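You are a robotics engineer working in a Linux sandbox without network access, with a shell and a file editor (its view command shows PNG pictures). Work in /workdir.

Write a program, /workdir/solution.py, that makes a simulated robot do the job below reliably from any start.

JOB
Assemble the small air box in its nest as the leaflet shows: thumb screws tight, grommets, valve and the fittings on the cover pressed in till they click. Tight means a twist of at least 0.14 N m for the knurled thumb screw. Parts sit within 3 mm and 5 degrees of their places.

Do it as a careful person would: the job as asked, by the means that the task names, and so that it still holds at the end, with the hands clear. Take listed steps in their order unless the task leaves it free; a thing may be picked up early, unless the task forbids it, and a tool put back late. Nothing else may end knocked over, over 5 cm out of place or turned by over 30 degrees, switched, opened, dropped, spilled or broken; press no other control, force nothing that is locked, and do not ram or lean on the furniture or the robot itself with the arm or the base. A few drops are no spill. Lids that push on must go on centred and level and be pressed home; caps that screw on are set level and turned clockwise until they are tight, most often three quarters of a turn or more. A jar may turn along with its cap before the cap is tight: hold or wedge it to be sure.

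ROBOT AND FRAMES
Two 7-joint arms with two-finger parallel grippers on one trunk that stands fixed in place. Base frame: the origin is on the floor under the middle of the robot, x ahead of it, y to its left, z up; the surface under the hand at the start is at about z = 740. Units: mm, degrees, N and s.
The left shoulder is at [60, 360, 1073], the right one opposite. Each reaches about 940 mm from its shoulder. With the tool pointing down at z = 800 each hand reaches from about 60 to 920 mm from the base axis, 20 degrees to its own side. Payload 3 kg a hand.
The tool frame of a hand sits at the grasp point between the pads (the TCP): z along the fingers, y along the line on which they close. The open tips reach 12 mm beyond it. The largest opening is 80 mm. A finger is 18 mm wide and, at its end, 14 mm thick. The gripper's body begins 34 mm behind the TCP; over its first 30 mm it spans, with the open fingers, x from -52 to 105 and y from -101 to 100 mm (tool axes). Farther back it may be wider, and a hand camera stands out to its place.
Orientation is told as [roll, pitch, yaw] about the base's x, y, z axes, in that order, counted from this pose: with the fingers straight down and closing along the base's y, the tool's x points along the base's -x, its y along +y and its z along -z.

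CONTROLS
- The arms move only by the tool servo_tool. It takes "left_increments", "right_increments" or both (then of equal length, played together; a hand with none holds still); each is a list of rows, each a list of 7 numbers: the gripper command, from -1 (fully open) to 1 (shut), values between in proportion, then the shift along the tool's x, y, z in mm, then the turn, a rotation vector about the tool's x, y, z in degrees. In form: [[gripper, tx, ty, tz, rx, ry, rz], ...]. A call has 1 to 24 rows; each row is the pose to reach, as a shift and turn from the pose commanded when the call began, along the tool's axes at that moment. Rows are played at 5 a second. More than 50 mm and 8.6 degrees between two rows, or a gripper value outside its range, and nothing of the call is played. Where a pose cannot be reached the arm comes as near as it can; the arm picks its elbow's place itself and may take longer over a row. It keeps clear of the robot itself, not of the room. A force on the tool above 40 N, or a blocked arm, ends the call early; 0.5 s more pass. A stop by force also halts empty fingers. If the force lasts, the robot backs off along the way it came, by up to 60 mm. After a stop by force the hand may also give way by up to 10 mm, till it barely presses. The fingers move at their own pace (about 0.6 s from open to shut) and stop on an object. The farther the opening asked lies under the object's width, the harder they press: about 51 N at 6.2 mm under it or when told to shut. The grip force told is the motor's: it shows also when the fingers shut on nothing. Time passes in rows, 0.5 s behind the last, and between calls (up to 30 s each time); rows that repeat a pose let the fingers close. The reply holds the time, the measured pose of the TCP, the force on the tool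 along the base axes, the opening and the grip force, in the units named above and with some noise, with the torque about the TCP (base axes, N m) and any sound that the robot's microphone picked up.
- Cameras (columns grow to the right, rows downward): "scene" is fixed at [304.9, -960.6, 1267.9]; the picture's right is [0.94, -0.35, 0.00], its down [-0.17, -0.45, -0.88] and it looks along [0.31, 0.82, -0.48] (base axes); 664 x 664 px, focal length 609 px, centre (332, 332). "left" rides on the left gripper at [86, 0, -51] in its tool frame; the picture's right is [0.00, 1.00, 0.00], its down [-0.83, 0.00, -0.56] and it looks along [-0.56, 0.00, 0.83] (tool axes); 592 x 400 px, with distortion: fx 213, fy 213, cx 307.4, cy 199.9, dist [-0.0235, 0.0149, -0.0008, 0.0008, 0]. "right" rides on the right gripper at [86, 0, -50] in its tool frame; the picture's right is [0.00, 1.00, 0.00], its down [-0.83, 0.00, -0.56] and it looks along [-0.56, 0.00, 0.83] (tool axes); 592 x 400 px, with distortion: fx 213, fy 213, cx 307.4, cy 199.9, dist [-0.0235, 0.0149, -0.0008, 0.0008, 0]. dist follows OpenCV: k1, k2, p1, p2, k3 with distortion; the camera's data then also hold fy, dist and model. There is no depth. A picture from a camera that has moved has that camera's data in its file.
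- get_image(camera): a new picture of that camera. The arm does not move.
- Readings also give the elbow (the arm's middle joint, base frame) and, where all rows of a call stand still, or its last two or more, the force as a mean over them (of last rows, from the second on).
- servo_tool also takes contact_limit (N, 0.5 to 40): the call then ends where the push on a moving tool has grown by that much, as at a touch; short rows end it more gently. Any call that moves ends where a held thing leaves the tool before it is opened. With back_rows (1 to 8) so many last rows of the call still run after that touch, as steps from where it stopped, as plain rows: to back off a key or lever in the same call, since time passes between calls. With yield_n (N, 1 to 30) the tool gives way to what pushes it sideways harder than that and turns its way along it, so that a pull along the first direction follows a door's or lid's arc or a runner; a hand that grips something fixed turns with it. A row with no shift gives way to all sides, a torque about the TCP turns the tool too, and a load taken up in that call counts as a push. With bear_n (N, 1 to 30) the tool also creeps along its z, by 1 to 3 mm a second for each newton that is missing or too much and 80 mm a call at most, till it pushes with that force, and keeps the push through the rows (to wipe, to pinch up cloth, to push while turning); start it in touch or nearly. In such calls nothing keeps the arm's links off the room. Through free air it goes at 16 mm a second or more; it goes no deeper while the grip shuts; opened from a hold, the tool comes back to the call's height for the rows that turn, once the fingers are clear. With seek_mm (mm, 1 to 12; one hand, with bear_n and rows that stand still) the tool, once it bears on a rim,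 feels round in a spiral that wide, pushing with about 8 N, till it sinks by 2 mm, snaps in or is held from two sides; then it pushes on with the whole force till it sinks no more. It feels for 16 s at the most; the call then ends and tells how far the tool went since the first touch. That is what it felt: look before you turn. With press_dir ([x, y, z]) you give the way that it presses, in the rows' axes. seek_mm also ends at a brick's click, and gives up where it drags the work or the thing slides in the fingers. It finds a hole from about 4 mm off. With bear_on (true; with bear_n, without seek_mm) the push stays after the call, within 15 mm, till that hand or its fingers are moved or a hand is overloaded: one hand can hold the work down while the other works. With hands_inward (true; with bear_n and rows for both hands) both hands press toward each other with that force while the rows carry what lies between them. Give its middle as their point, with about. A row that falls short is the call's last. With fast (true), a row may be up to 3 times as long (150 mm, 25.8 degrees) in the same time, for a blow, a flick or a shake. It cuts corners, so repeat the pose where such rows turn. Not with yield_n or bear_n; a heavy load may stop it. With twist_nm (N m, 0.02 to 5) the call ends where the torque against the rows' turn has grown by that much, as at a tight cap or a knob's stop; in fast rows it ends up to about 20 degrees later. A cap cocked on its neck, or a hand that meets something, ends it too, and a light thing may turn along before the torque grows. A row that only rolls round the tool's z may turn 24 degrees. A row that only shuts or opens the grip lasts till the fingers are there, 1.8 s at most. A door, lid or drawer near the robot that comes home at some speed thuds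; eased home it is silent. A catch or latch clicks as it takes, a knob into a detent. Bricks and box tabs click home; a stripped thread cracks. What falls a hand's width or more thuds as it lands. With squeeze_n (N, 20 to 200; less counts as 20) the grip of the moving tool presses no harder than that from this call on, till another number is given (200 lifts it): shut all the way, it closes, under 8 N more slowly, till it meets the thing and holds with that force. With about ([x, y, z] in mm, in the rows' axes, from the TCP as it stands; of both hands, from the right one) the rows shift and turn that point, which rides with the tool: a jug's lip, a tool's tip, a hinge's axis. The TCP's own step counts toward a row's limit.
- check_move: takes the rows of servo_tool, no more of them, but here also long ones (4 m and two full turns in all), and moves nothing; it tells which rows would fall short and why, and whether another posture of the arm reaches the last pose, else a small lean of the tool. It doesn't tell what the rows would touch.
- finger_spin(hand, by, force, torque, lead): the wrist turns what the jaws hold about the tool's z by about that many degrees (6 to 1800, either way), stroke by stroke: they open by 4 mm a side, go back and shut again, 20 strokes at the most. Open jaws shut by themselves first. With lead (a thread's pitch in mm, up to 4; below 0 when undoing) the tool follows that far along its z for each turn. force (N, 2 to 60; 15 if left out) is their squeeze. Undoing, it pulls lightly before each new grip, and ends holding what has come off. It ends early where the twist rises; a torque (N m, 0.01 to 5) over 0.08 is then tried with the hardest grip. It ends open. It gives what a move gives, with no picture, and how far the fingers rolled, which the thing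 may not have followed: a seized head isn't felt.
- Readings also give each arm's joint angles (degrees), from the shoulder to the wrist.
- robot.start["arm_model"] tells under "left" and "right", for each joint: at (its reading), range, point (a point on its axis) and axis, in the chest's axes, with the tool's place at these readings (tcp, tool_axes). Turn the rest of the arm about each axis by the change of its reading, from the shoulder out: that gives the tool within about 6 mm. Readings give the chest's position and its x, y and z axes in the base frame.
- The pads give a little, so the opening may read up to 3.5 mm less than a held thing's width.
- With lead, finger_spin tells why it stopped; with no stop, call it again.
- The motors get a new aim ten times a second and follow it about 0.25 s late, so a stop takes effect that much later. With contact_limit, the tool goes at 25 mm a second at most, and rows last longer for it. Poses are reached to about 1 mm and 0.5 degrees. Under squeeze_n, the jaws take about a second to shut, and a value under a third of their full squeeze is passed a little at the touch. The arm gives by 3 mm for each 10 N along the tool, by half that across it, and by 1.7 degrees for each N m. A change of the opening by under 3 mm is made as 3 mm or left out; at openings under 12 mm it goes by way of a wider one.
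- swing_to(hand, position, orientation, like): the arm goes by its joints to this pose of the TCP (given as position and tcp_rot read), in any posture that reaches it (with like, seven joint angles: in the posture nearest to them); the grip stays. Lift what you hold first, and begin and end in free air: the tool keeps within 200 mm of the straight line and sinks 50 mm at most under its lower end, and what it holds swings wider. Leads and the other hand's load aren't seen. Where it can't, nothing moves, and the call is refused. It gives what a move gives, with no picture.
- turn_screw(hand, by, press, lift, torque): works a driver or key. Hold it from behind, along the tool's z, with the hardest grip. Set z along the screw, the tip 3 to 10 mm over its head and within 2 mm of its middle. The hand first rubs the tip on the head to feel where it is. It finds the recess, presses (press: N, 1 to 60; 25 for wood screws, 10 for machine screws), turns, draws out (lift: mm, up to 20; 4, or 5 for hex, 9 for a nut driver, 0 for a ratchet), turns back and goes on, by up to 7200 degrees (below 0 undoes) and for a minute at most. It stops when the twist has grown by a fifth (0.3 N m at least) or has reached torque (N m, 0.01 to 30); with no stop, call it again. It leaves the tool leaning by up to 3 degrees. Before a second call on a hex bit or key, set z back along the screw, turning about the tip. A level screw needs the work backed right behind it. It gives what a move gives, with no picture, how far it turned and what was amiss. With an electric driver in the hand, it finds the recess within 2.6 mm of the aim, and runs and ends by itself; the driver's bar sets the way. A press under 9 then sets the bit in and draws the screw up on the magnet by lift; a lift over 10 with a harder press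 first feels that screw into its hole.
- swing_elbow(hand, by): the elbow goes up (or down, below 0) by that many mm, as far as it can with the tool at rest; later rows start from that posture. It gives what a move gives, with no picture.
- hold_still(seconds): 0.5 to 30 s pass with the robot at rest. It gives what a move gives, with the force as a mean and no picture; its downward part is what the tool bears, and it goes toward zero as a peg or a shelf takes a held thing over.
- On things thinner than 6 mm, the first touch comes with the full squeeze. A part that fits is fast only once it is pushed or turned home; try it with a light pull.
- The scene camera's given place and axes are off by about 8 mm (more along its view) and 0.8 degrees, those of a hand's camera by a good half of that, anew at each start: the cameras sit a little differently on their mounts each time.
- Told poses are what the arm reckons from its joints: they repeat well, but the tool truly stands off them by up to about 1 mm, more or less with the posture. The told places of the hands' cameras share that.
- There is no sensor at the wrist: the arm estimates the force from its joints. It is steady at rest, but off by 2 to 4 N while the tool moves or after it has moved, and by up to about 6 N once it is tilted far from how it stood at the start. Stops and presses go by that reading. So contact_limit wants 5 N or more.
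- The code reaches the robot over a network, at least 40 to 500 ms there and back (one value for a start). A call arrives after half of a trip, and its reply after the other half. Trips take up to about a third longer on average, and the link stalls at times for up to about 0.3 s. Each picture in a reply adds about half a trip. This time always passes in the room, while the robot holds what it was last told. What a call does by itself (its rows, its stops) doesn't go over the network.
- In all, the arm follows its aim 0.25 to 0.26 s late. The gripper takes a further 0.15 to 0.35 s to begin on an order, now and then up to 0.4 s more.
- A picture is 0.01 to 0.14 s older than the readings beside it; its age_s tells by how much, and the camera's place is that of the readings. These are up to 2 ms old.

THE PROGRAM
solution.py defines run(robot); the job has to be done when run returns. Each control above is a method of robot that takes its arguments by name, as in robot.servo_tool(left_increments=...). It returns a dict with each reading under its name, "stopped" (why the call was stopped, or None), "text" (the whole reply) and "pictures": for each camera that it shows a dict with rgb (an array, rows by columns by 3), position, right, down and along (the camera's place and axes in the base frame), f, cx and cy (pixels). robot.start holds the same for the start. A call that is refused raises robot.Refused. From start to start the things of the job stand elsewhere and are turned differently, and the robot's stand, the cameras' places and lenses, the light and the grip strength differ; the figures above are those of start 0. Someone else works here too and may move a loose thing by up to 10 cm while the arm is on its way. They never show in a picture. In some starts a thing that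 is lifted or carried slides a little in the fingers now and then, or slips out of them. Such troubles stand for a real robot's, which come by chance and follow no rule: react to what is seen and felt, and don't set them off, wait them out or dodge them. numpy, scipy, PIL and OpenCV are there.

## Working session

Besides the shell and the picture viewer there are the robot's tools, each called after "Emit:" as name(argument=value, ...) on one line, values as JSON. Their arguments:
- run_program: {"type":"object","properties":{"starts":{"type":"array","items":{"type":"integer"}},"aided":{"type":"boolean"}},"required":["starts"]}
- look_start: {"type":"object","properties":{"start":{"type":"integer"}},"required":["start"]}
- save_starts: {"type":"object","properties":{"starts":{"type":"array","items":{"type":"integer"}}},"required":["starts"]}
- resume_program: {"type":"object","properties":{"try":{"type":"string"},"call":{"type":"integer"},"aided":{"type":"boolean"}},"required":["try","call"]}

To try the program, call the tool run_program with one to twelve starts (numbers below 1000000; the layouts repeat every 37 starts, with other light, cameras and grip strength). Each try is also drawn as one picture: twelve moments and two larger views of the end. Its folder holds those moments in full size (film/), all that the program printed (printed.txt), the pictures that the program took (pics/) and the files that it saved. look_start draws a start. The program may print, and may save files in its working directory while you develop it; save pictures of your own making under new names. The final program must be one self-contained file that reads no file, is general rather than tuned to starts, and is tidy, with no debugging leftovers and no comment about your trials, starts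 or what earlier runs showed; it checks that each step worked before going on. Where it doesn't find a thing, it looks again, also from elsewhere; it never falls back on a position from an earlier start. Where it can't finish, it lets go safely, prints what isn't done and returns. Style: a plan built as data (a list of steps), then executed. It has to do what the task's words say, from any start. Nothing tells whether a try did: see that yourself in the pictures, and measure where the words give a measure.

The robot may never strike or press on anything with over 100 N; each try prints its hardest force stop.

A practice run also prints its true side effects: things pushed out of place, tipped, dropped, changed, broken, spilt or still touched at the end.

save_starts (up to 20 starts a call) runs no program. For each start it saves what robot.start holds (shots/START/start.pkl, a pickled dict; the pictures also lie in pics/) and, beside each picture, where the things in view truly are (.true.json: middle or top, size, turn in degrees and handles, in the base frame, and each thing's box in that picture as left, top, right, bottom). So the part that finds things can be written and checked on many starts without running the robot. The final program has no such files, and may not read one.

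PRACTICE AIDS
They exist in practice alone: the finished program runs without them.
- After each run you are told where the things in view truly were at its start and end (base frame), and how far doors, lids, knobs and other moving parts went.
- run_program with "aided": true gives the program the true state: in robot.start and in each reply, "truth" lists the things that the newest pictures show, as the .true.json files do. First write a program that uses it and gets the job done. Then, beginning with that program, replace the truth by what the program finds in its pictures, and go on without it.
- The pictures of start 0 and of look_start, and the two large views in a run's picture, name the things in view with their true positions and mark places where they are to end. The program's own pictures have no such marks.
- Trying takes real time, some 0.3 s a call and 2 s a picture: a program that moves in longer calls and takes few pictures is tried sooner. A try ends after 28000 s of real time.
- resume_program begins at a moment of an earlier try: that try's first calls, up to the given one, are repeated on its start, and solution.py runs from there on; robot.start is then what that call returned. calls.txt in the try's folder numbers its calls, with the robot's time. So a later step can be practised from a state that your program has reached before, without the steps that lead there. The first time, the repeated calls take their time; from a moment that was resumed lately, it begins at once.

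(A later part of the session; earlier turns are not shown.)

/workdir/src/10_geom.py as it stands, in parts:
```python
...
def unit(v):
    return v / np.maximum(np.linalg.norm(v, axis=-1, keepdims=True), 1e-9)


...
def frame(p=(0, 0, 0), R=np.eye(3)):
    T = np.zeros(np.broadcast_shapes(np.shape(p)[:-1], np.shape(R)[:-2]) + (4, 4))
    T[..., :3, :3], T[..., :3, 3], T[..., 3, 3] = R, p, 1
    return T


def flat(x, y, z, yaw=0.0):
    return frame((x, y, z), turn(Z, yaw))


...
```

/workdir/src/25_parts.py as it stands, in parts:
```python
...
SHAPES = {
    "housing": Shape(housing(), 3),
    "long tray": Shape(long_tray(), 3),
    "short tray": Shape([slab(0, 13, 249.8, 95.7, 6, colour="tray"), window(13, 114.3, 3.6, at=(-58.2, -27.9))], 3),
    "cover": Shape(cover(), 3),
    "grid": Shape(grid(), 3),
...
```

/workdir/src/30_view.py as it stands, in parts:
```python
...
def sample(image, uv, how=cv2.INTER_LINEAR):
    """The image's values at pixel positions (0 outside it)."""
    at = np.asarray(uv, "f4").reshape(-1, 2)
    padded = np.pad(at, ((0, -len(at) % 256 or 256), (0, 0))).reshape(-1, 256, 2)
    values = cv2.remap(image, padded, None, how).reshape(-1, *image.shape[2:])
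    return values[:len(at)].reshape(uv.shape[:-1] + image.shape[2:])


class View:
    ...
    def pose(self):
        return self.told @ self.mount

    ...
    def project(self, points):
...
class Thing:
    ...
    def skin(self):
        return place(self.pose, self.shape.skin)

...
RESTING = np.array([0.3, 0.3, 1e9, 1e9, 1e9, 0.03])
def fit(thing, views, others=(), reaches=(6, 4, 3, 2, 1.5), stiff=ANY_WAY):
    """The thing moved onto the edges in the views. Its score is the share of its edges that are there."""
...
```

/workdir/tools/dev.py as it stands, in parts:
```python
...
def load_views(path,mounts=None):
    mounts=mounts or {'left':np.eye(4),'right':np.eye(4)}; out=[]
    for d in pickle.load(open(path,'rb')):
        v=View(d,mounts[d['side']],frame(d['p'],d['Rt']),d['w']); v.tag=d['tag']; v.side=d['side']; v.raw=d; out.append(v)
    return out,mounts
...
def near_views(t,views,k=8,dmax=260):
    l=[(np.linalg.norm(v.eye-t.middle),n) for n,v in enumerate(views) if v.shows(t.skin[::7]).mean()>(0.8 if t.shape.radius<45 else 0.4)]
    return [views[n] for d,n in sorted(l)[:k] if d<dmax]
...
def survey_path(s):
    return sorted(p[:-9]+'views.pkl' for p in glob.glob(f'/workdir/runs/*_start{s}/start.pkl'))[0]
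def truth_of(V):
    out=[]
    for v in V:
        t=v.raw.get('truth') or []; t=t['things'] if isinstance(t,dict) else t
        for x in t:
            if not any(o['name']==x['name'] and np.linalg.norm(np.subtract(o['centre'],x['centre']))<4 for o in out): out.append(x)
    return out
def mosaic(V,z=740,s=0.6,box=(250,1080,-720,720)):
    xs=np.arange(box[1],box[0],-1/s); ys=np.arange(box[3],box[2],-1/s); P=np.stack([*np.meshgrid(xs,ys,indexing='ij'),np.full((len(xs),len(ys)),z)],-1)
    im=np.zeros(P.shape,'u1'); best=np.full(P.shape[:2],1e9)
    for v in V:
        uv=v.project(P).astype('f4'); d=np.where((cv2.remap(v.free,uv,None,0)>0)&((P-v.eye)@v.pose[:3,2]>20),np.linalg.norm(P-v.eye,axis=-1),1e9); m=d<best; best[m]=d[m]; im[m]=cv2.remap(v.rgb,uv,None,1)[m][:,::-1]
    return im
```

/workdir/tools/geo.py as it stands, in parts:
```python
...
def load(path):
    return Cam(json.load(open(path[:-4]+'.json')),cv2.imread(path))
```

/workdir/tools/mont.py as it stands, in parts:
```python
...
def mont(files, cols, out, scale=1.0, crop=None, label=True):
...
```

```bash
cd /workdir && cat src/40_arm.py exp/x.py exp/survey.py tools/dev.py tools/truth.py mk.sh
```

```text
# ---------------------------------------------------------------------- arms

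class Chain:
    """An arm's kinematics, for many postures at once."""

    def __init__(self, start, side):
        model = start["arm_model"][side]
        chest = frame(start["chest position"], np.array(start["chest axes"]).T)
        self.at, self.limits = np.array(model["at"]), np.array(model["range"])
        self.points, self.axes = place(chest, model["point"]), unit(np.array(model["axis"]) @ chest[:3, :3].T)
        self.tool = chest @ frame(model["tcp"], Rotation.from_matrix(np.array(model["tool_axes"]).T).as_matrix())

    def forward(self, q):
        """The tool's poses, and the joints' points and axes."""
        R, p = np.tile(np.eye(3), (len(q), 1, 1)), np.zeros((len(q), 3))
        points, axes = [], []
        for point, axis, by in zip(self.points, self.axes, (q - self.at).T):
            points.append(R @ point + p)
            axes.append(R @ axis)
            R = R @ turn(axis, by)
            p = points[-1] - R @ point
        return frame(p, R) @ self.tool, np.stack(points, 1), np.stack(axes, 1)

    def solve(self, poses):
        """Postures with the elbow up, and how many degrees each is from a limit (below 0: out of reach)."""
        out = poses[:, :3, 3] - 207 * poses[:, :3, 2] - self.points[0]
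        q = np.tile([0.0, 30, 0, 110, 0, 40, -45], (len(poses), 1))
        q[:, 0] = np.degrees(np.arctan2(out[:, 1], out[:, 0])) * self.axes[0, 2]
        start, _, axes = self.forward(q)
        across = np.swapaxes(start[:, :3, :3], 1, 2) @ poses[:, :3, :3]
        roll = np.degrees(np.arctan2(across[:, 1, 0] - across[:, 0, 1], across[:, 0, 0] + across[:, 1, 1]))
        q[:, 6] += roll * np.sign(np.sum(axes[:, 6] * start[:, :3, 2], 1))
        for _ in range(16):
            reached, points, axes = self.forward(q)
            miss = np.c_[(poses[:, :3, 3] - reached[:, :3, 3]) / 5,
                         rotvec(poses[:, :3, :3] @ np.swapaxes(reached[:, :3, :3], 1, 2))]
            J = np.concatenate([np.radians(np.cross(axes, reached[:, None, :3, 3] - points)) / 5, axes], 2)
            ease = -0.3 * q * [0, 0, 1, 0, 0.2, 0, 0]
            wanted = miss - np.einsum("nji,nj->ni", J, ease)
            step = ease + (J @ np.linalg.solve(np.swapaxes(J, 1, 2) @ J + 0.004 * np.eye(6), wanted[..., None]))[..., 0]
            q += step * np.minimum(1, 25 / np.maximum(np.abs(step).max(1, keepdims=True), 1e-6))
            q[:, 3] = np.maximum(q[:, 3], 28)
        q[:, 6] = (q[:, 6] + 225) % 360 - 225
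        room = np.minimum(q - self.limits[:, 0], self.limits[:, 1] - q)
        room[:, 3] = np.minimum(room[:, 3], q[:, 3] - 28)
        return q, np.where(np.abs(miss).max(1) < 0.5, room.min(1), -1)

    def attitude(self, pose, wrist):
        """The tool's lean as a rotation vector, and its yaw on the winding that a wrist angle gives."""
        lean = swing(-Z, pose[:3, 2])
        yaw, out = heading(lean.T @ pose[:3, :3] @ DOWN), pose[:3, 3] - self.points[0]
        near = np.degrees(np.arctan2(out[1], out[0])) + wrist * np.sign(self.axes[6, 2])
        return np.r_[rotvec(lean), near + (yaw - near + 180) % 360 - 180]

    def sweep(self, A, wrist, B):
        """Poses from A (left out) to B that keep the wrist within its range."""
        a, b = self.attitude(A, wrist), self.attitude(B, self.solve(B[None])[0][0, 6])
        count = max(gap(A, B)[0] / 45, np.hypot(np.linalg.norm((b - a)[:3]), b[3] - a[3]) / 7.5, 1)
        t = np.linspace(0, 1, int(np.ceil(count)) + 1)[1:, None]
        way = a + (b - a) * t
        return list(frame(A[:3, 3] + (B[:3, 3] - A[:3, 3]) * t,
                          Rotation.from_rotvec(way[:, :3], degrees=True).as_matrix() @ turn(Z, way[:, 3]) @ DOWN))


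def between(A, B, mm=45.0, degrees=8.0):
    """Poses from A (left out) to B along the straight way."""
    distance, turned = gap(A, B)
    t = np.linspace(0, 1, int(np.ceil(max(distance / mm, turned / degrees, 1))) + 1)[1:, None]
    way = Rotation.from_rotvec(rotvec(A[:3, :3].T @ B[:3, :3]) * t, degrees=True).as_matrix()
    return list(frame(A[:3, 3] + (B[:3, 3] - A[:3, 3]) * t, A[:3, :3] @ way))


class Arm:
    def __init__(self, robot, side):
        self.robot, self.side, self.chain = robot, side, Chain(robot.start, side)
        self.mount = np.eye(4)
        self.read(robot.start)
        self.asked = self.opening

    def read(self, reply):
        rpy = Rotation.from_euler("xyz", reply[self.side + "_tcp_rot"], degrees=True)
        self.pose = frame(reply[self.side + "_position"], rpy.as_matrix() @ DOWN)
        self.joints, self.force = (np.array(reply[self.side + k], float) for k in ("_joint angles", "_force"))
        self.opening, self.reply = reply[self.side + "_gripper_width"], reply
        return reply

    def rows(self, poses):
        steps = inverse(self.pose) @ np.array(poses)
        rows = np.c_[np.full(len(steps), 1 - self.asked / 40), steps[:, :3, 3], rotvec(steps[:, :3, :3])]
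        return {self.side + "_increments": rows.tolist()}

    def play(self, poses, opening=None, **options):
        """Runs through the poses. False if the arm was stopped or fell short."""
        self.asked = self.asked if opening is None else float(np.clip(opening, 0, 80))
        for first in range(0, len(poses), 24):
            reply = self.read(self.robot.servo_tool(**self.rows(poses[first:first + 24]), **options))
            if reply["stopped"] or any("out of reach" in key for key in reply):
                return False
        return True

    def move(self, pose, opening=None, speed=225.0, **options):
        return self.play(between(self.pose, pose, speed / 5) + [pose], opening, **options)

    def settle(self, pose, within=0.25):
        """Takes out what a move has left over."""
        for _ in range(2):
            if gap(self.pose, pose)[0] > within:
                self.move(pose)

    def jaws(self, opening, **options):
        self.play([self.pose], opening, **options)

    def look(self):
        picture = self.robot.get_image(camera=self.side)["pictures"][self.side]
        return View(picture, self.mount, self.pose, self.opening)
import pickle
np.set_printoptions(precision=1,suppress=True,linewidth=170)
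PICS=[]
def extra(r): return {k:v for k,v in r.items() if not k.startswith(('left_','right_','chest','left joints','right joints','stops so far','stopped in')) and k not in('text','t','pictures','truth') and v is not None}
def say(a,tag): print(f'{tag}: t={a.reply["t"]:.0f} p',a.pose[:3,3],'F',a.force,'w',a.opening,'gf',a.reply[a.side+'_finger_force'],extra(a.reply),flush=True)
def pic(a,tag=''):
    d=dict(a.robot.get_image(camera=a.side)['pictures'][a.side]); v=View(d,a.mount,a.pose,a.opening); d.update(p=a.pose[:3,3],Rt=a.pose[:3,:3],q=a.joints,w=a.opening,side=a.side,tag=tag); PICS.append(d); pickle.dump(PICS,open('views.pkl','wb')); return v
def tool(p,yaw=0,lean=0): return frame(p,turn(Z,yaw)@turn(Y,lean)@DOWN)
def up(T,h): return shifted(T,h*Z)
def arms(robot):
    robot.start={**pickle.load(open('/workdir/shots/0/start.pkl','rb')),**robot.start}
    L,R=Arm(robot,'left'),Arm(robot,'right')
    M=pickle.load(open('/workdir/v/m2.pkl','rb'))[0]; L.mount[:]=M['left']; R.mount[:]=M['right']; return L,R
def over(a,T,h=920,opening=None):
    p=a.pose.copy(); p[2,3]=max(p[2,3],h); q=T.copy(); q[2,3]=max(q[2,3],h)
    print('room',a.chain.solve(T[None])[1]) if a.chain.solve(T[None])[1][0]<8 else 0
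    a.play(between(a.pose,p)+a.chain.sweep(p,a.joints[6],q)+between(q,T,30)+[T],opening); a.settle(T)
def pick(a,T,w,force=30):
    over(a,up(T,30),opening=w+14); a.move(T,speed=60); a.settle(T); a.jaws(w-3.5 if w in(21.6,15.5) else 0,squeeze_n=force); say(a,'grip'); a.move(up(T,30),speed=80)
H=flat(609.8,-49.55,740,-90)
def hp(at,z): return place(H,[*at,z])
def press(a,p,yaw,n=30):
    T=tool(p+12*Z,yaw); a.move(up(a.pose,25)); a.move(up(T,max(8,a.pose[2,3]-T[2,3])),0); a.move(up(T,8)); a.settle(up(T,8))
    a.play([a.pose]*8,bear_n=6); say(a,'touch')
    a.play([a.pose]*10,bear_n=n); say(a,'press'); a.move(up(a.pose,25))

def house(a,v,kind='housing',T=H):
    h=fit(Thing(kind,SHAPES[kind],T),[v],stiff=LEVEL); print(kind,h.pose[:3,3],'yaw %.2f'%heading(h.pose),'%.2f'%h.score); return h.pose
def held(a,v,kind,T):
    h=fit(Thing(kind,SHAPES[kind],T),[v]); print('held',kind,h.pose[:3,3]-T[:3,3],rotvec(h.pose[:3,:3]@T[:3,:3].T),'%.2f'%h.score); return h.pose
def camera_at(p,yaw,lean):
    R=turn(Z,yaw)@turn(Y,lean)@DOWN; return frame(np.array(p,float)-R@[86,0,-50],R)
def stations(s):
    out=[camera_at((x,s*y,945),0,15 if x<700 else 0) for k,y in enumerate((560,400,240,80)) for x in (370,490,610,720)[::1 if k%2==0 else -1]]
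    for yaw in((60,-30,-120,-200) if s>0 else (-60,30,120,200)):
        d=turn(Z,yaw)@X; out.append(camera_at(np.array([585,-50,950])-60*d,yaw,10))
    return out
def run(robot):
    L,R=Arm(robot,'left'),Arm(robot,'right'); out=[]
    park=lambda a,s:a.play(a.chain.sweep(a.pose,a.joints[6],tool((380,s*520,1000))),80)
    park(L,1)
    for a,s in((R,-1),(L,1)):
        for T in stations(s):
            ok=a.play(a.chain.sweep(a.pose,a.joints[6],T)+[T],80)
            if not ok: say(a,'short')
            r=robot.get_image(camera=a.side); d=dict(r['pictures'][a.side]); d.update(p=a.pose[:3,3],Rt=a.pose[:3,:3],q=a.joints,w=a.opening,side=a.side,tag='',truth=r.get('truth')); out.append(d)
        park(a,s)
    pickle.dump(out,open('views.pkl','wb')); pickle.dump({k:v for k,v in robot.start.items() if k!='pictures'},open('start.pkl','wb'))
import sys,pickle,glob,time,re; sys.path.insert(0,'/workdir/tools')
from mont import mont
for _f in sorted(glob.glob('/workdir/src/[1-8]*.py')): exec(compile(open(_f).read(),_f,'exec'))
np.set_printoptions(precision=2,suppress=True,linewidth=170)
def load_views(path,mounts=None):
    mounts=mounts or {'left':np.eye(4),'right':np.eye(4)}; out=[]
    for d in pickle.load(open(path,'rb')):
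        v=View(d,mounts[d['side']],frame(d['p'],d['Rt']),d['w']); v.tag=d['tag']; v.side=d['side']; v.raw=d; out.append(v)
    return out,mounts
def overlay(view,things,others=(),focus=None,size=300,pad=1.35,gain=1.0,s=None):
    t=focus or things[0]; uv=view.project(t.skin); uv=uv.clip([0,0],view.rgb.shape[1::-1]); c=(uv.min(0)+uv.max(0))/2; h=max(np.ptp(uv,axis=0).max()/2*pad,12)
    if s: c=np.array(view.rgb.shape[1::-1])/2; k=s; sz=(int(2*c[0]*s),int(2*c[1]*s))
    else: k=size/2/h; sz=(size,size)
    M=np.array([[k,0,sz[0]/2-k*c[0]],[0,k,sz[1]/2-k*c[1]]])
    im=cv2.warpAffine((255*(view.rgb[...,::-1]/255.)**(1/gain)).astype('u1'),M,sz,flags=cv2.INTER_CUBIC)
    for t in things:
        i,w=seen_edges(t,view,[o for o in list(others)+list(things) if o is not t])
        for p in view.project(place(t.pose,t.shape.points[i]))@M[:,:2].T+M[:,2]:
            cv2.circle(im,tuple(np.round(p*8).astype(int)),7,(255,0,255) if t.kind in('elbow',) else (0,255,0),-1,cv2.LINE_AA,3)
    return im
def near_views(t,views,k=8,dmax=260):
    l=[(np.linalg.norm(v.eye-t.middle),n) for n,v in enumerate(views) if v.shows(t.skin[::7]).mean()>(0.8 if t.shape.radius<45 else 0.4)]
    return [views[n] for d,n in sorted(l)[:k] if d<dmax]
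class D:
    def __init__(s,d): s.__dict__.update(d)
def refine(models,reaches=(4,3,3,2,2,1.5,1.5),mounts=(),pr=1.0,quiet=False):
    """models: list of (make,P,fixed,step,[(thing,views,stiff,others)]). Optimises dimensions, poses and (optionally) mounts."""
    from scipy.spatial import cKDTree
    for reach in reaches:
        prior=[]; blocks=[]
        for make,P,fixed,step,inst in models:
            keys=[k for k in P if k not in fixed]
            raw=lambda P:np.vstack([p.edges(step) for p in make(D(P)) if p.drawn])
            sh=Shape(make(D(P)),step); r0=raw(P); idx=cKDTree(r0[:,:12]).query(np.c_[sh.points,sh.tangents,sh.face1,sh.face2])[1]; dP=[]
            for k in keys:
                for e in (1e-5,-1e-5):
                    r=raw({**P,k:P[k]+e})
                    if len(r)==len(r0): break
                dP.append((r[idx,:3]-r0[idx,:3])/e if len(r)==len(r0) else 0*sh.points)
            dP=np.stack(dP,-1) if keys else np.zeros((len(idx),3,0))
            k0=len(prior); prior+=[pr]*len(keys); ii=[]
            for t,vs,s,o in inst: t.shape=sh; ii.append(len(prior)); prior+=list(s)
            blocks.append((keys,dP,k0,ii))
        m0=len(prior); prior+=([.5]*3+[20.]*3)*len(mounts); prior=np.array(prior); rows=[]
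        for (make,P,fixed,step,inst),(keys,dP,k0,ii) in zip(models,blocks):
            for (t,vs,_,oth),n in zip(inst,ii):
                for v in vs:
                    i,w=seen_edges(t,v,oth)
                    if len(i)<6: continue
                    pts,sl,off,st=match_edges(t,v,i,reach); J=np.zeros((len(i),len(prior)),'f4'); J[:,n:n+6]=motion_rows(pts,sl,t.middle)
                    J[:,k0:k0+len(keys)]=np.einsum('ni,nik->nk',sl@t.pose[:3,:3],dP[i])
                    for j,m in enumerate(mounts):
                        if v.mount is m: J[:,m0+6*j:m0+6*j+6]=-motion_rows(place(inverse(v.pose),pts),sl@v.pose[:3,:3],0)
                    rows.append((J,off,w*st))
        J,off,w=map(np.concatenate,zip(*rows)); x=robust_solve(J,off,w,max(.7*reach,1),prior)
        for (make,P,fixed,step,inst),(keys,dP,k0,ii) in zip(models,blocks):
            for (t,_,_,_),n in zip(inst,ii): t.pose=nudged(t.pose,x[n:n+6],t.middle)
            for k,d in zip(keys,x[k0:]): P[k]+=d
        for j,m in enumerate(mounts): m[:]=m@nudged(np.eye(4),x[m0+6*j:m0+6*j+6],np.zeros(3))
    for make,P,fixed,step,inst in models:
        sh=Shape(make(D(P)),step)
        for t,vs,s,o in inst: t.shape=sh; t.score=fit(t,vs,o,(1.5,),s).score
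        if quiet: continue
        print(inst[0][0].kind,' '.join(f'{k}={v:.1f}' for k,v in P.items()))
        for t,_,_,_ in inst: print('   ',t.pose[:3,3],'mid',t.middle,'yaw %.1f tilt %.1f score %.2f'%(heading(t.pose),tilt(t.pose),t.score))
    for m in mounts: print('mount',m[:3,3],rotvec(m[:3,:3]))
    print('median off %.2f'%np.median(abs(off[w>0.3])))
def mk(kind,make,P,pose,step=1.5): return Thing(kind,Shape(make(D(P)),step),pose)
def survey_path(s):
    return sorted(p[:-9]+'views.pkl' for p in glob.glob(f'/workdir/runs/*_start{s}/start.pkl'))[0]
def truth_of(V):
    out=[]
    for v in V:
        t=v.raw.get('truth') or []; t=t['things'] if isinstance(t,dict) else t
        for x in t:
            if not any(o['name']==x['name'] and np.linalg.norm(np.subtract(o['centre'],x['centre']))<4 for o in out): out.append(x)
    return out
def mosaic(V,z=740,s=0.6,box=(250,1080,-720,720)):
    xs=np.arange(box[1],box[0],-1/s); ys=np.arange(box[3],box[2],-1/s); P=np.stack([*np.meshgrid(xs,ys,indexing='ij'),np.full((len(xs),len(ys)),z)],-1)
    im=np.zeros(P.shape,'u1'); best=np.full(P.shape[:2],1e9)
    for v in V:
        uv=v.project(P).astype('f4'); d=np.where((cv2.remap(v.free,uv,None,0)>0)&((P-v.eye)@v.pose[:3,2]>20),np.linalg.norm(P-v.eye,axis=-1),1e9); m=d<best; best[m]=d[m]; im[m]=cv2.remap(v.rgb,uv,None,1)[m][:,::-1]
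    return im
import json,collections
def things(s):
    out=[]
    for c in ('scene','left','right'):
        for t in json.load(open(f'shots/{s}/pics/000_{c}.true.json'))['things']:
            if not any(o['name']==t['name'] and o['centre']==t['centre'] for o in out): out.append(t)
    return out
if __name__=='__main__':
    by=collections.defaultdict(list)
    for s in range(40):
        for t in things(s): by[t['name']].append((s,t))
    for n,l in by.items():
        print('==',n,len(l),l[0][1]['size'], set(k for _,t in l for k in t))
        print(' | '.join(f"{s}:{t['centre'][0]:.0f},{t['centre'][1]:.0f},{t['centre'][2]:.0f} y{t['yaw']:.0f} t{t['tilt']}" for s,t in l))
#!/bin/bash
cat src/[1-8]*.py exp/x.py > solution.py; cat >> solution.py
```

```bash
cd /workdir && mkdir -p v && cat > /tmp/a.py <<'E'
import sys; sys.path.insert(0,'/workdir/tools')
from dev import *
V,M=load_views(survey_path(3))
cv2.imwrite('v/a.png',mosaic(V,s=1.0,box=(280,1020,-640,640)))
for t in truth_of(V): print(t['name'],t['centre'],t['yaw'],t['tilt'],t['size'])
cv2.imwrite('v/b.png',mont([v.rgb[...,::-1] for v in V[4:10]],2) if True else 0)
E
cat tools/mont.py; python3 /tmp/a.py
```

```text
import sys, cv2, numpy as np
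def mont(files, cols, out, scale=1.0, crop=None, label=True):
    ims=[]
    for f in files:
        im=cv2.imread(f) if isinstance(f,str) else f
        if crop: im=im[crop[1]:crop[3],crop[0]:crop[2]]
        if scale!=1: im=cv2.resize(im,None,fx=scale,fy=scale,interpolation=cv2.INTER_CUBIC if scale>1 else cv2.INTER_AREA)
        im=im.copy()
        if label and isinstance(f,str): cv2.putText(im,'/'.join(f.split('/')[-3:]).replace('pics/','')[:-4],(3,12),0,0.4,(0,255,255),1)
        ims.append(im)
    h=max(i.shape[0] for i in ims); w=max(i.shape[1] for i in ims)
    rows=(len(ims)+cols-1)//cols
    M=np.zeros((rows*h,cols*w,3),np.uint8)
    for k,i in enumerate(ims):
        M[k//cols*h:k//cols*h+i.shape[0],k%cols*w:k%cols*w+i.shape[1]]=i
    cv2.imwrite(out,M)
if __name__=='__main__':
    out,cols,scale,crop=sys.argv[1:5]
    mont(sys.argv[5:],int(cols),out,float(scale),None if crop=='-' else [int(x) for x in crop.split(',')])
water baffle [747.0, -132.0, 753.0] 0.0 0 [12.0, 112.0, 22.0]
support grid [876.0, 432.0, 744.0] 82.0 0 [171.0, 111.0, 9.0]
small filter element [539.0, 350.0, 758.0] -92.0 0 [186.0, 126.0, 36.0]
small air box cover [445.0, -274.0, 769.0] 72.0 0 [196.0, 172.0, 58.0]
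brass bush [714.0, -87.0, 752.0] 27.0 0 [14.0, 14.0, 25.0]
brass bush [730.0, -50.0, 755.0] -165.0 6 [14.0, 14.0, 25.0]
brass bush [723.0, 1.0, 755.0] 88.0 0 [14.0, 14.0, 25.0]
flow straightener [786.0, -278.0, 766.0] -38.0 0 [39.0, 39.0, 26.0]
mounting grommet [497.0, 148.0, 749.0] 83.0 0 [22.0, 22.0, 18.0]
mounting grommet [734.0, 357.0, 749.0] 44.0 0 [22.0, 22.0, 18.0]
mounting grommet [855.0, 341.0, 749.0] -180.0 0 [22.0, 22.0, 18.0]
knurled thumb screw [803.0, 259.0, 748.0] 24.0 75 [22.0, 22.0, 43.0]
knurled thumb screw [798.0, 124.0, 765.0] -90.0 0 [22.0, 22.0, 43.0]
knurled thumb screw [905.0, -168.0, 748.0] -40.0 75 [22.0, 22.0, 43.0]
knurled thumb screw [798.0, 28.0, 765.0] -90.0 0 [22.0, 22.0, 43.0]
drain valve [748.0, 458.0, 749.0] 96.0 0 [16.0, 16.0, 18.0]
blanking bung [795.0, -56.0, 750.0] -103.0 0 [18.0, 18.0, 21.0]
air temperature sensor [786.0, -98.0, 755.0] -90.0 0 [18.0, 40.0, 27.0]Traceback (most recent call last):
  File "/tmp/a.py", line 6, in <module>
    cv2.imwrite('v/b.png',mont([v.rgb[...,::-1] for v in V[4:10]],2) if True else 0)
                          ~~~~^^^^^^^^^^^^^^^^^^^^^^^^^^^^^^^^^^^^^^
TypeError: mont() missing 1 required positional argument: 'out'
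```

View /workdir/v/a.png

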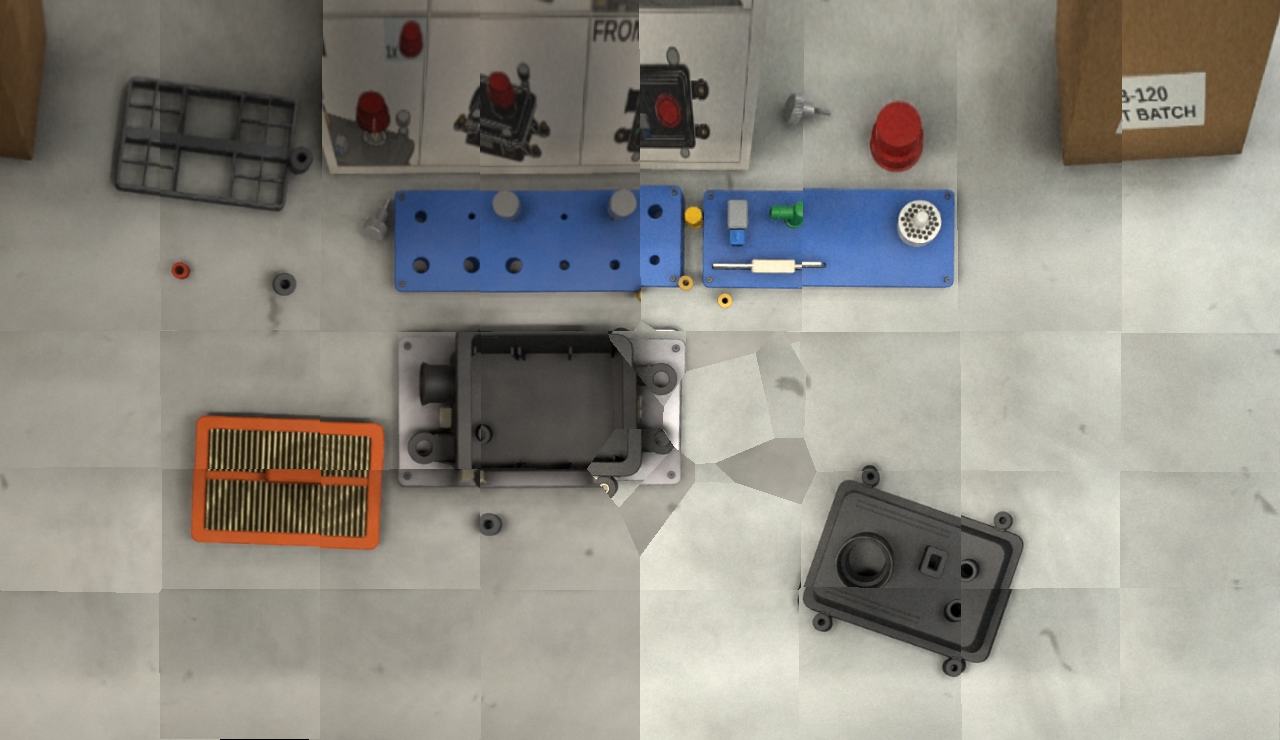

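```bash
cd /workdir && cat > /tmp/a.py <<'E'
import sys; sys.path.insert(0,'/workdir/tools')
from dev import *
import collections
by=collections.defaultdict(list); ims=[]
for s in range(37):
    V,M=load_views(survey_path(s))
    for t in truth_of(V): by[t['name']].append((s,t))
    if s in(5,12,20,31): ims+= [V[k].rgb[...,::-1] for k in (3,11,31)]
    w=[np.median(np.concatenate([v.rgb[:250:4,::4].reshape(-1,3) for v in V if v.side==sd]),0) for sd in('right','left')]
    print(s,w,end='; ')
print()
for n,l in by.items():
    c=collections.Counter((round(t['tilt']/5)*5,round(t['centre'][2])) for s,t in l)
    print(n,len(l),sorted(c.items()))
mont(ims,3,'v/b.png',0.8)
pickle.dump(dict(by),open('v/truth_all.pkl','wb'))
E
python3 /tmp/a.py
```

```text
0 [array([175., 165., 157.]), array([170., 163., 156.])]; 1 [array([135., 131., 128.]), array([158., 145., 135.])]; 2 [array([174., 172., 161.]), array([153., 145., 135.])]; 3 [array([184., 183., 174.]), array([150., 144., 136.])]; 4 [array([153., 143., 135.]), array([143., 139., 138.])]; 5 [array([178., 173., 162.]), array([196., 185., 165.])]; 6 [array([160., 153., 145.]), array([151., 148., 141.])]; 7 [array([180., 185., 186.]), array([175., 177., 173.])]; 8 [array([143., 143., 142.]), array([126., 125., 124.])]; 9 [array([196., 188., 178.]), array([173., 162., 147.])]; 10 [array([153., 151., 149.]), array([158., 153., 146.])]; 11 [array([143., 137., 137.]), array([161., 161., 157.])]; 12 [array([150., 147., 142.]), array([149., 140., 132.])]; 13 [array([159., 159., 154.]), array([167., 162., 159.])]; 14 [array([196., 190., 193.]), array([162., 154., 152.])]; 15 [array([139., 136., 136.]), array([146., 142., 140.])]; 16 [array([178., 177., 164.]), array([150., 140., 129.])]; 17 [array([168., 160., 159.]), array([149., 141.,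 141.])]; 18 [array([162., 149., 137.]), array([160., 146., 133.])]; 19 [array([185., 166., 158.]), array([191., 182., 170.])]; 20 [array([158., 145., 137.]), array([157., 142., 135.])]; 21 [array([150., 138., 131.]), array([147., 141., 139.])]; 22 [array([148., 156., 160.]), array([142., 140., 134.])]; 23 [array([184., 176., 171.]), array([152., 141., 135.])]; 24 [array([203., 183., 169.]), array([210., 194., 176.])]; 25 [array([177., 171., 166.]), array([196., 180., 167.])]; 26 [array([174., 169., 169.]), array([164., 160., 161.])]; 27 [array([149., 151., 154.]), array([155., 150., 152.])]; 28 [array([168., 168., 162.]), array([154., 148., 137.])]; 29 [array([148., 141., 139.]), array([157., 154., 150.])]; 30 [array([165., 161., 152.]), array([148., 137., 124.])]; 31 [array([179., 177., 164.]), array([193., 181., 171.])]; 32 [array([181., 165., 158.]), array([196., 184., 174.])]; 33 [array([145., 148., 145.]), array([146., 141., 138.])]; 34 [array([127., 125., 112.]), array([136., 130., 118.])]; 35 [array([198., 192., 187.]), array([155., 150., 146.])]; 36 [array([175., 173., 167.]), array([164., 158., 149.])]; 
water baffle 37 [((0, 751), 15), ((0, 753), 22)]
support grid 37 [((0, 744), 37)]
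small filter element 37 [((0, 758), 37)]
small air box cover 37 [((0, 769), 37)]
brass bush 111 [((0, 752), 79), ((0, 755), 18), ((5, 753), 1), ((5, 755), 7), ((30, 752), 1), ((80, 746), 5)]
flow straightener 37 [((0, 753), 17), ((0, 766), 17), ((5, 766), 1), ((30, 761), 1), ((35, 761), 1)]
mounting grommet 111 [((0, 749), 70), ((0, 758), 9), ((0, 760), 8), ((0, 762), 2), ((10, 752), 1), ((30, 759), 1), ((50, 752), 1), ((65, 749), 1), ((90, 750), 7), ((90, 751), 1), ((150, 753), 1), ((160, 752), 1), ((180, 749), 8)]
knurled thumb screw 148 [((0, 765), 47), ((5, 764), 1), ((5, 765), 7), ((20, 763), 1), ((25, 762), 1), ((60, 757), 1), ((65, 759), 1), ((70, 754), 1), ((70, 760), 1), ((75, 748), 54), ((90, 751), 28), ((90, 764), 3), ((95, 753), 1), ((95, 754), 1)]
drain valve 37 [((0, 749), 27), ((90, 748), 8), ((145, 752), 1), ((180, 749), 1)]
blanking bung 11 [((0, 750), 6), ((0, 754), 1), ((0, 761), 1), ((0, 763), 1), ((90, 749), 2)]
air temperature sensor 3 [((0, 755), 3)]
breather elbow 2 [((95, 748), 2)]
```

View /workdir/v/b.png

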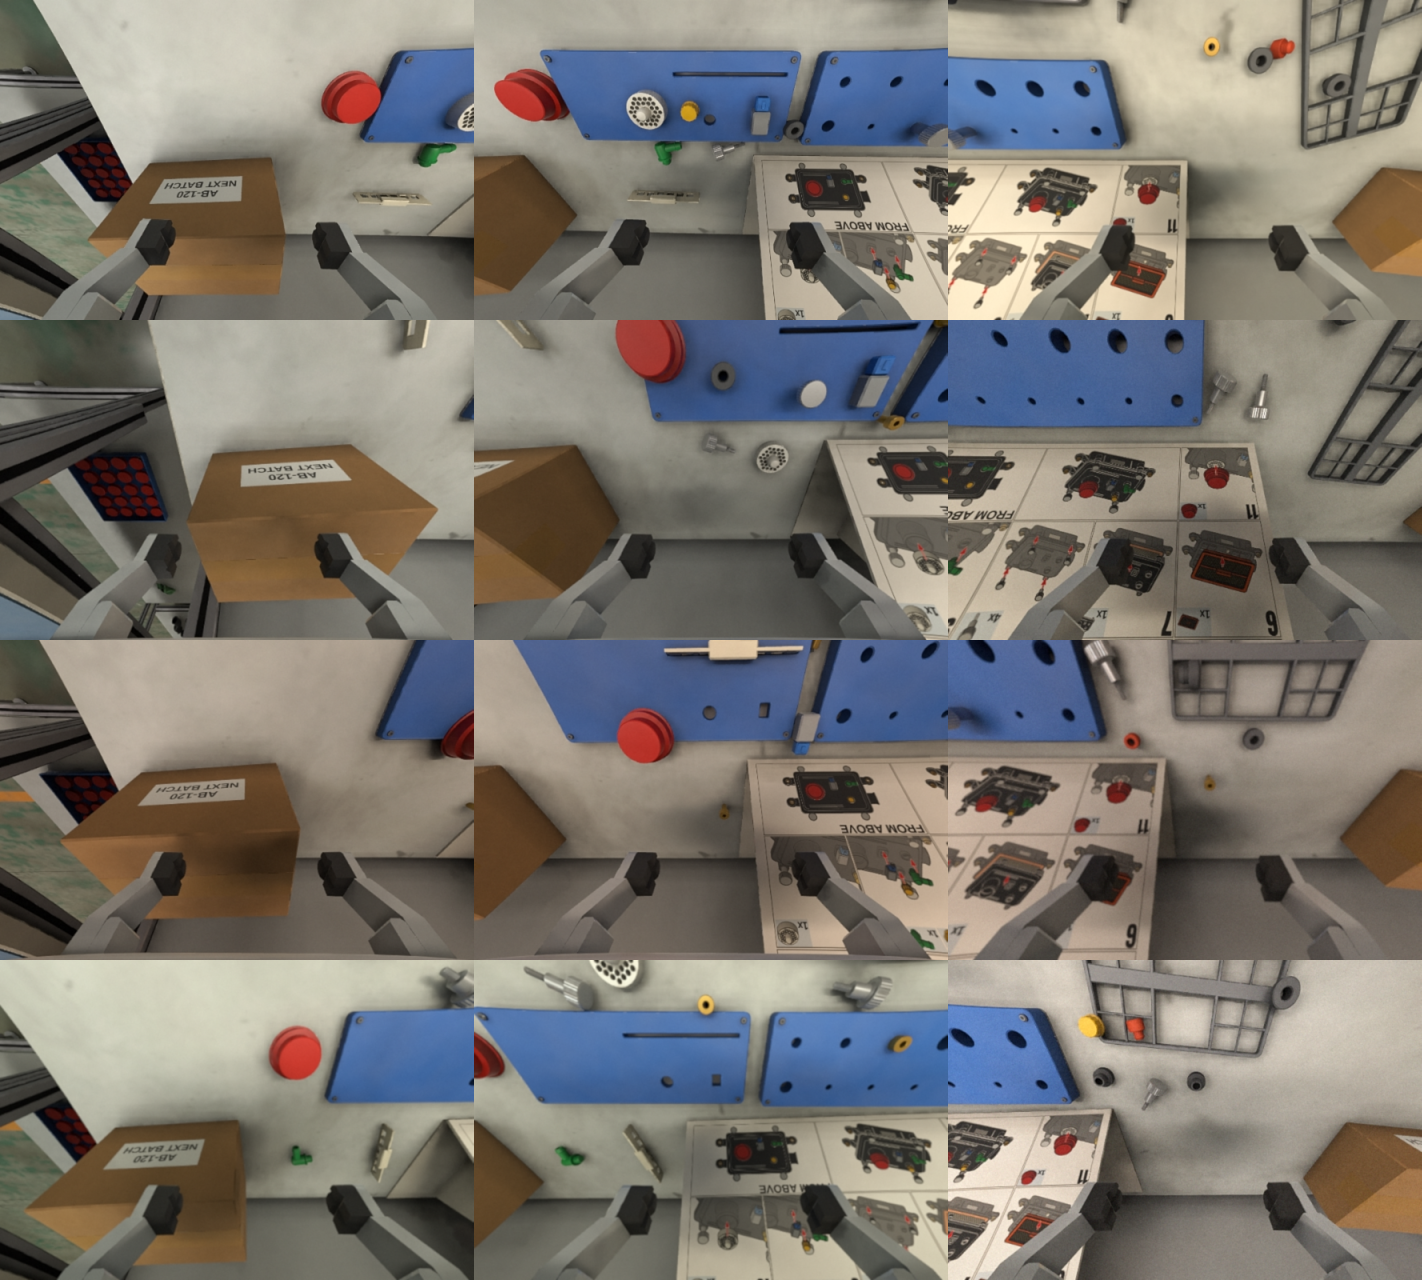

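```bash
cd /workdir
cat > /tmp/a.py <<'E'
import sys; sys.path.insert(0,'/workdir/tools')
from dev import *
by=pickle.load(open('v/truth_all.pkl','rb'))
KIND={'water baffle':'baffle','support grid':'grid','small filter element':'filter','small air box cover':'cover','brass bush':'bush','flow straightener':'straightener','mounting grommet':'grommet','knurled thumb screw':'screw','drain valve':'valve','blanking bung':'bung','air temperature sensor':'sensor','breather elbow':'elbow'}
import collections
S=collections.defaultdict(list)
def norm(v):
    im=cv2.GaussianBlur(v.rgb.astype('f4'),(0,0),.7)+4
    sm=im[:260:4,::4].reshape(-1,3); ok=(sm.min(1)>0.75*sm.max(1)); sm=sm[ok]; sm=sm[sm.sum(1)>np.percentile(sm.sum(1),50)]
    w=np.median(sm,0); return im/w
for s in range(37):
    V,M=load_views(survey_path(s)); N={}
    for n,l in by.items():
        for s2,t in l:
            if s2!=s or t['tilt']>1 and n!='knurled thumb screw' or n=='support grid': continue
            k=KIND[n]; T=flat(*t['centre'],t['yaw']); sh=SHAPES[k]; T=T@frame(-sh.middle); th=Thing(k,sh,T)
            if t['tilt']>1: P=np.array([t['centre']]*1,float)+np.random.randn(20,3)*1.5; vs=near_views(th,V,3)
            else:
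                vs=near_views(th,V,3)
            for v in vs:
                if id(v) not in N: N[id(v)]=norm(v)
                if t['tilt']<=1:
                    t2=fit(th,[v],stiff=RESTING); P=t2.skin[::3]; nn=sh.skin_normals[::3]@t2.pose[:3,:3].T
                    P=P[(np.sum(nn*unit(v.eye-P),1)>.4)&(P[:,2]>P[:,2].max()-9)]; 
                    if t2.score<.35 or len(P)<3: continue
                c=sample(N[id(v)],v.project(P)); S[k].append(np.median(c,0))
for k,l in S.items():
    l=np.array(l); g=l.max(1); ch=l/g[:,None]
    print(k,len(l),'val',np.percentile(g,[2,20,50,80,98]),'\n   chroma lo',np.percentile(ch,3,0),'mid',np.percentile(ch,50,0),'hi',np.percentile(ch,97,0))
E
time python3 /tmp/a.py
```

```text
baffle 59 val [0.47 0.67 0.88 1.01 1.1 ] 
   chroma lo [nan nan nan] mid [nan nan nan] hi [nan nan nan]
filter 96 val [0.   0.78 0.95 1.12 1.2 ] 
   chroma lo [nan nan nan] mid [nan nan nan] hi [nan nan nan]
cover 69 val [0.   0.05 0.11 0.17 0.3 ] 
   chroma lo [nan nan nan] mid [nan nan nan] hi [nan nan nan]
bush 134 val [0.41 0.56 0.74 0.92 1.09] 
   chroma lo [1.   0.8  0.44] mid [1.   0.84 0.52] hi [1.   0.97 0.83]
straightener 53 val [0.59 0.76 0.91 0.97 1.12] 
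   chroma lo [0.98 0.97 0.94] mid [1.   0.98 0.97] hi [1. 1. 1.]
grommet 140 val [0.23 0.39 0.5  0.57 0.63] 
   chroma lo [0.71 0.87 1.  ] mid [0.95 0.96 1.  ] hi [0.98 0.98 1.  ]
screw 338 val [0.37 0.57 0.73 0.88 1.25] 
   chroma lo [0.65 0.73 0.98] mid [0.97 0.97 1.  ] hi [1. 1. 1.]
valve 47 val [0.39 0.56 0.78 0.85 0.91] 
   chroma lo [1.   0.4  0.28] mid [1.   0.45 0.35] hi [1.   0.64 0.55]
bung 21 val [0.66 0.88 1.09 1.2  1.38] 
   chroma lo [1.   0.77 0.2 ] mid [1.   0.8  0.28] hi [1.   0.91 0.49]/tmp/a.py:28: RuntimeWarning: invalid value encountered in divide
  l=np.array(l); g=l.max(1); ch=l/g[:,None]

real	0m30.344s
user	0m31.563s
sys	0m0.902s
```

```bash
cd /workdir && cat > /tmp/a.py <<'E'
import sys; sys.path.insert(0,'/workdir/tools')
from dev import *
def colours(v):
    image=cv2.GaussianBlur(v.rgb.astype('f4'),(0,0),.7)
    some=image[:260:4,::4].reshape(-1,3); some=some[some.min(1)>=0.72*some.max(1)]; some=some[some.sum(1)>=np.median(some.sum(1))]
    image/=np.median(some,0)
    value=image.max(2); light=cv2.blur(cv2.morphologyEx(cv2.blur(value,(5,5)),cv2.MORPH_CLOSE,np.ones((51,51),'u1')),(15,15)).clip(.55,1.2)
    return image/light[...,None]
ims=[]
for s,k in((5,31),(12,11),(20,31),(31,11),(31,31),(34,10),(24,30),(8,29),(1,14)):
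    V,M=load_views(survey_path(s)); v=V[k]; c=colours(v); ims.append((c*200).clip(0,255).astype('u1')[:352,:,::-1])
mont(ims,3,'v/b.png',0.85)
E
time python3 /tmp/a.py
```

```text
real	0m1.415s
user	0m1.838s
sys	0m0.127s
```

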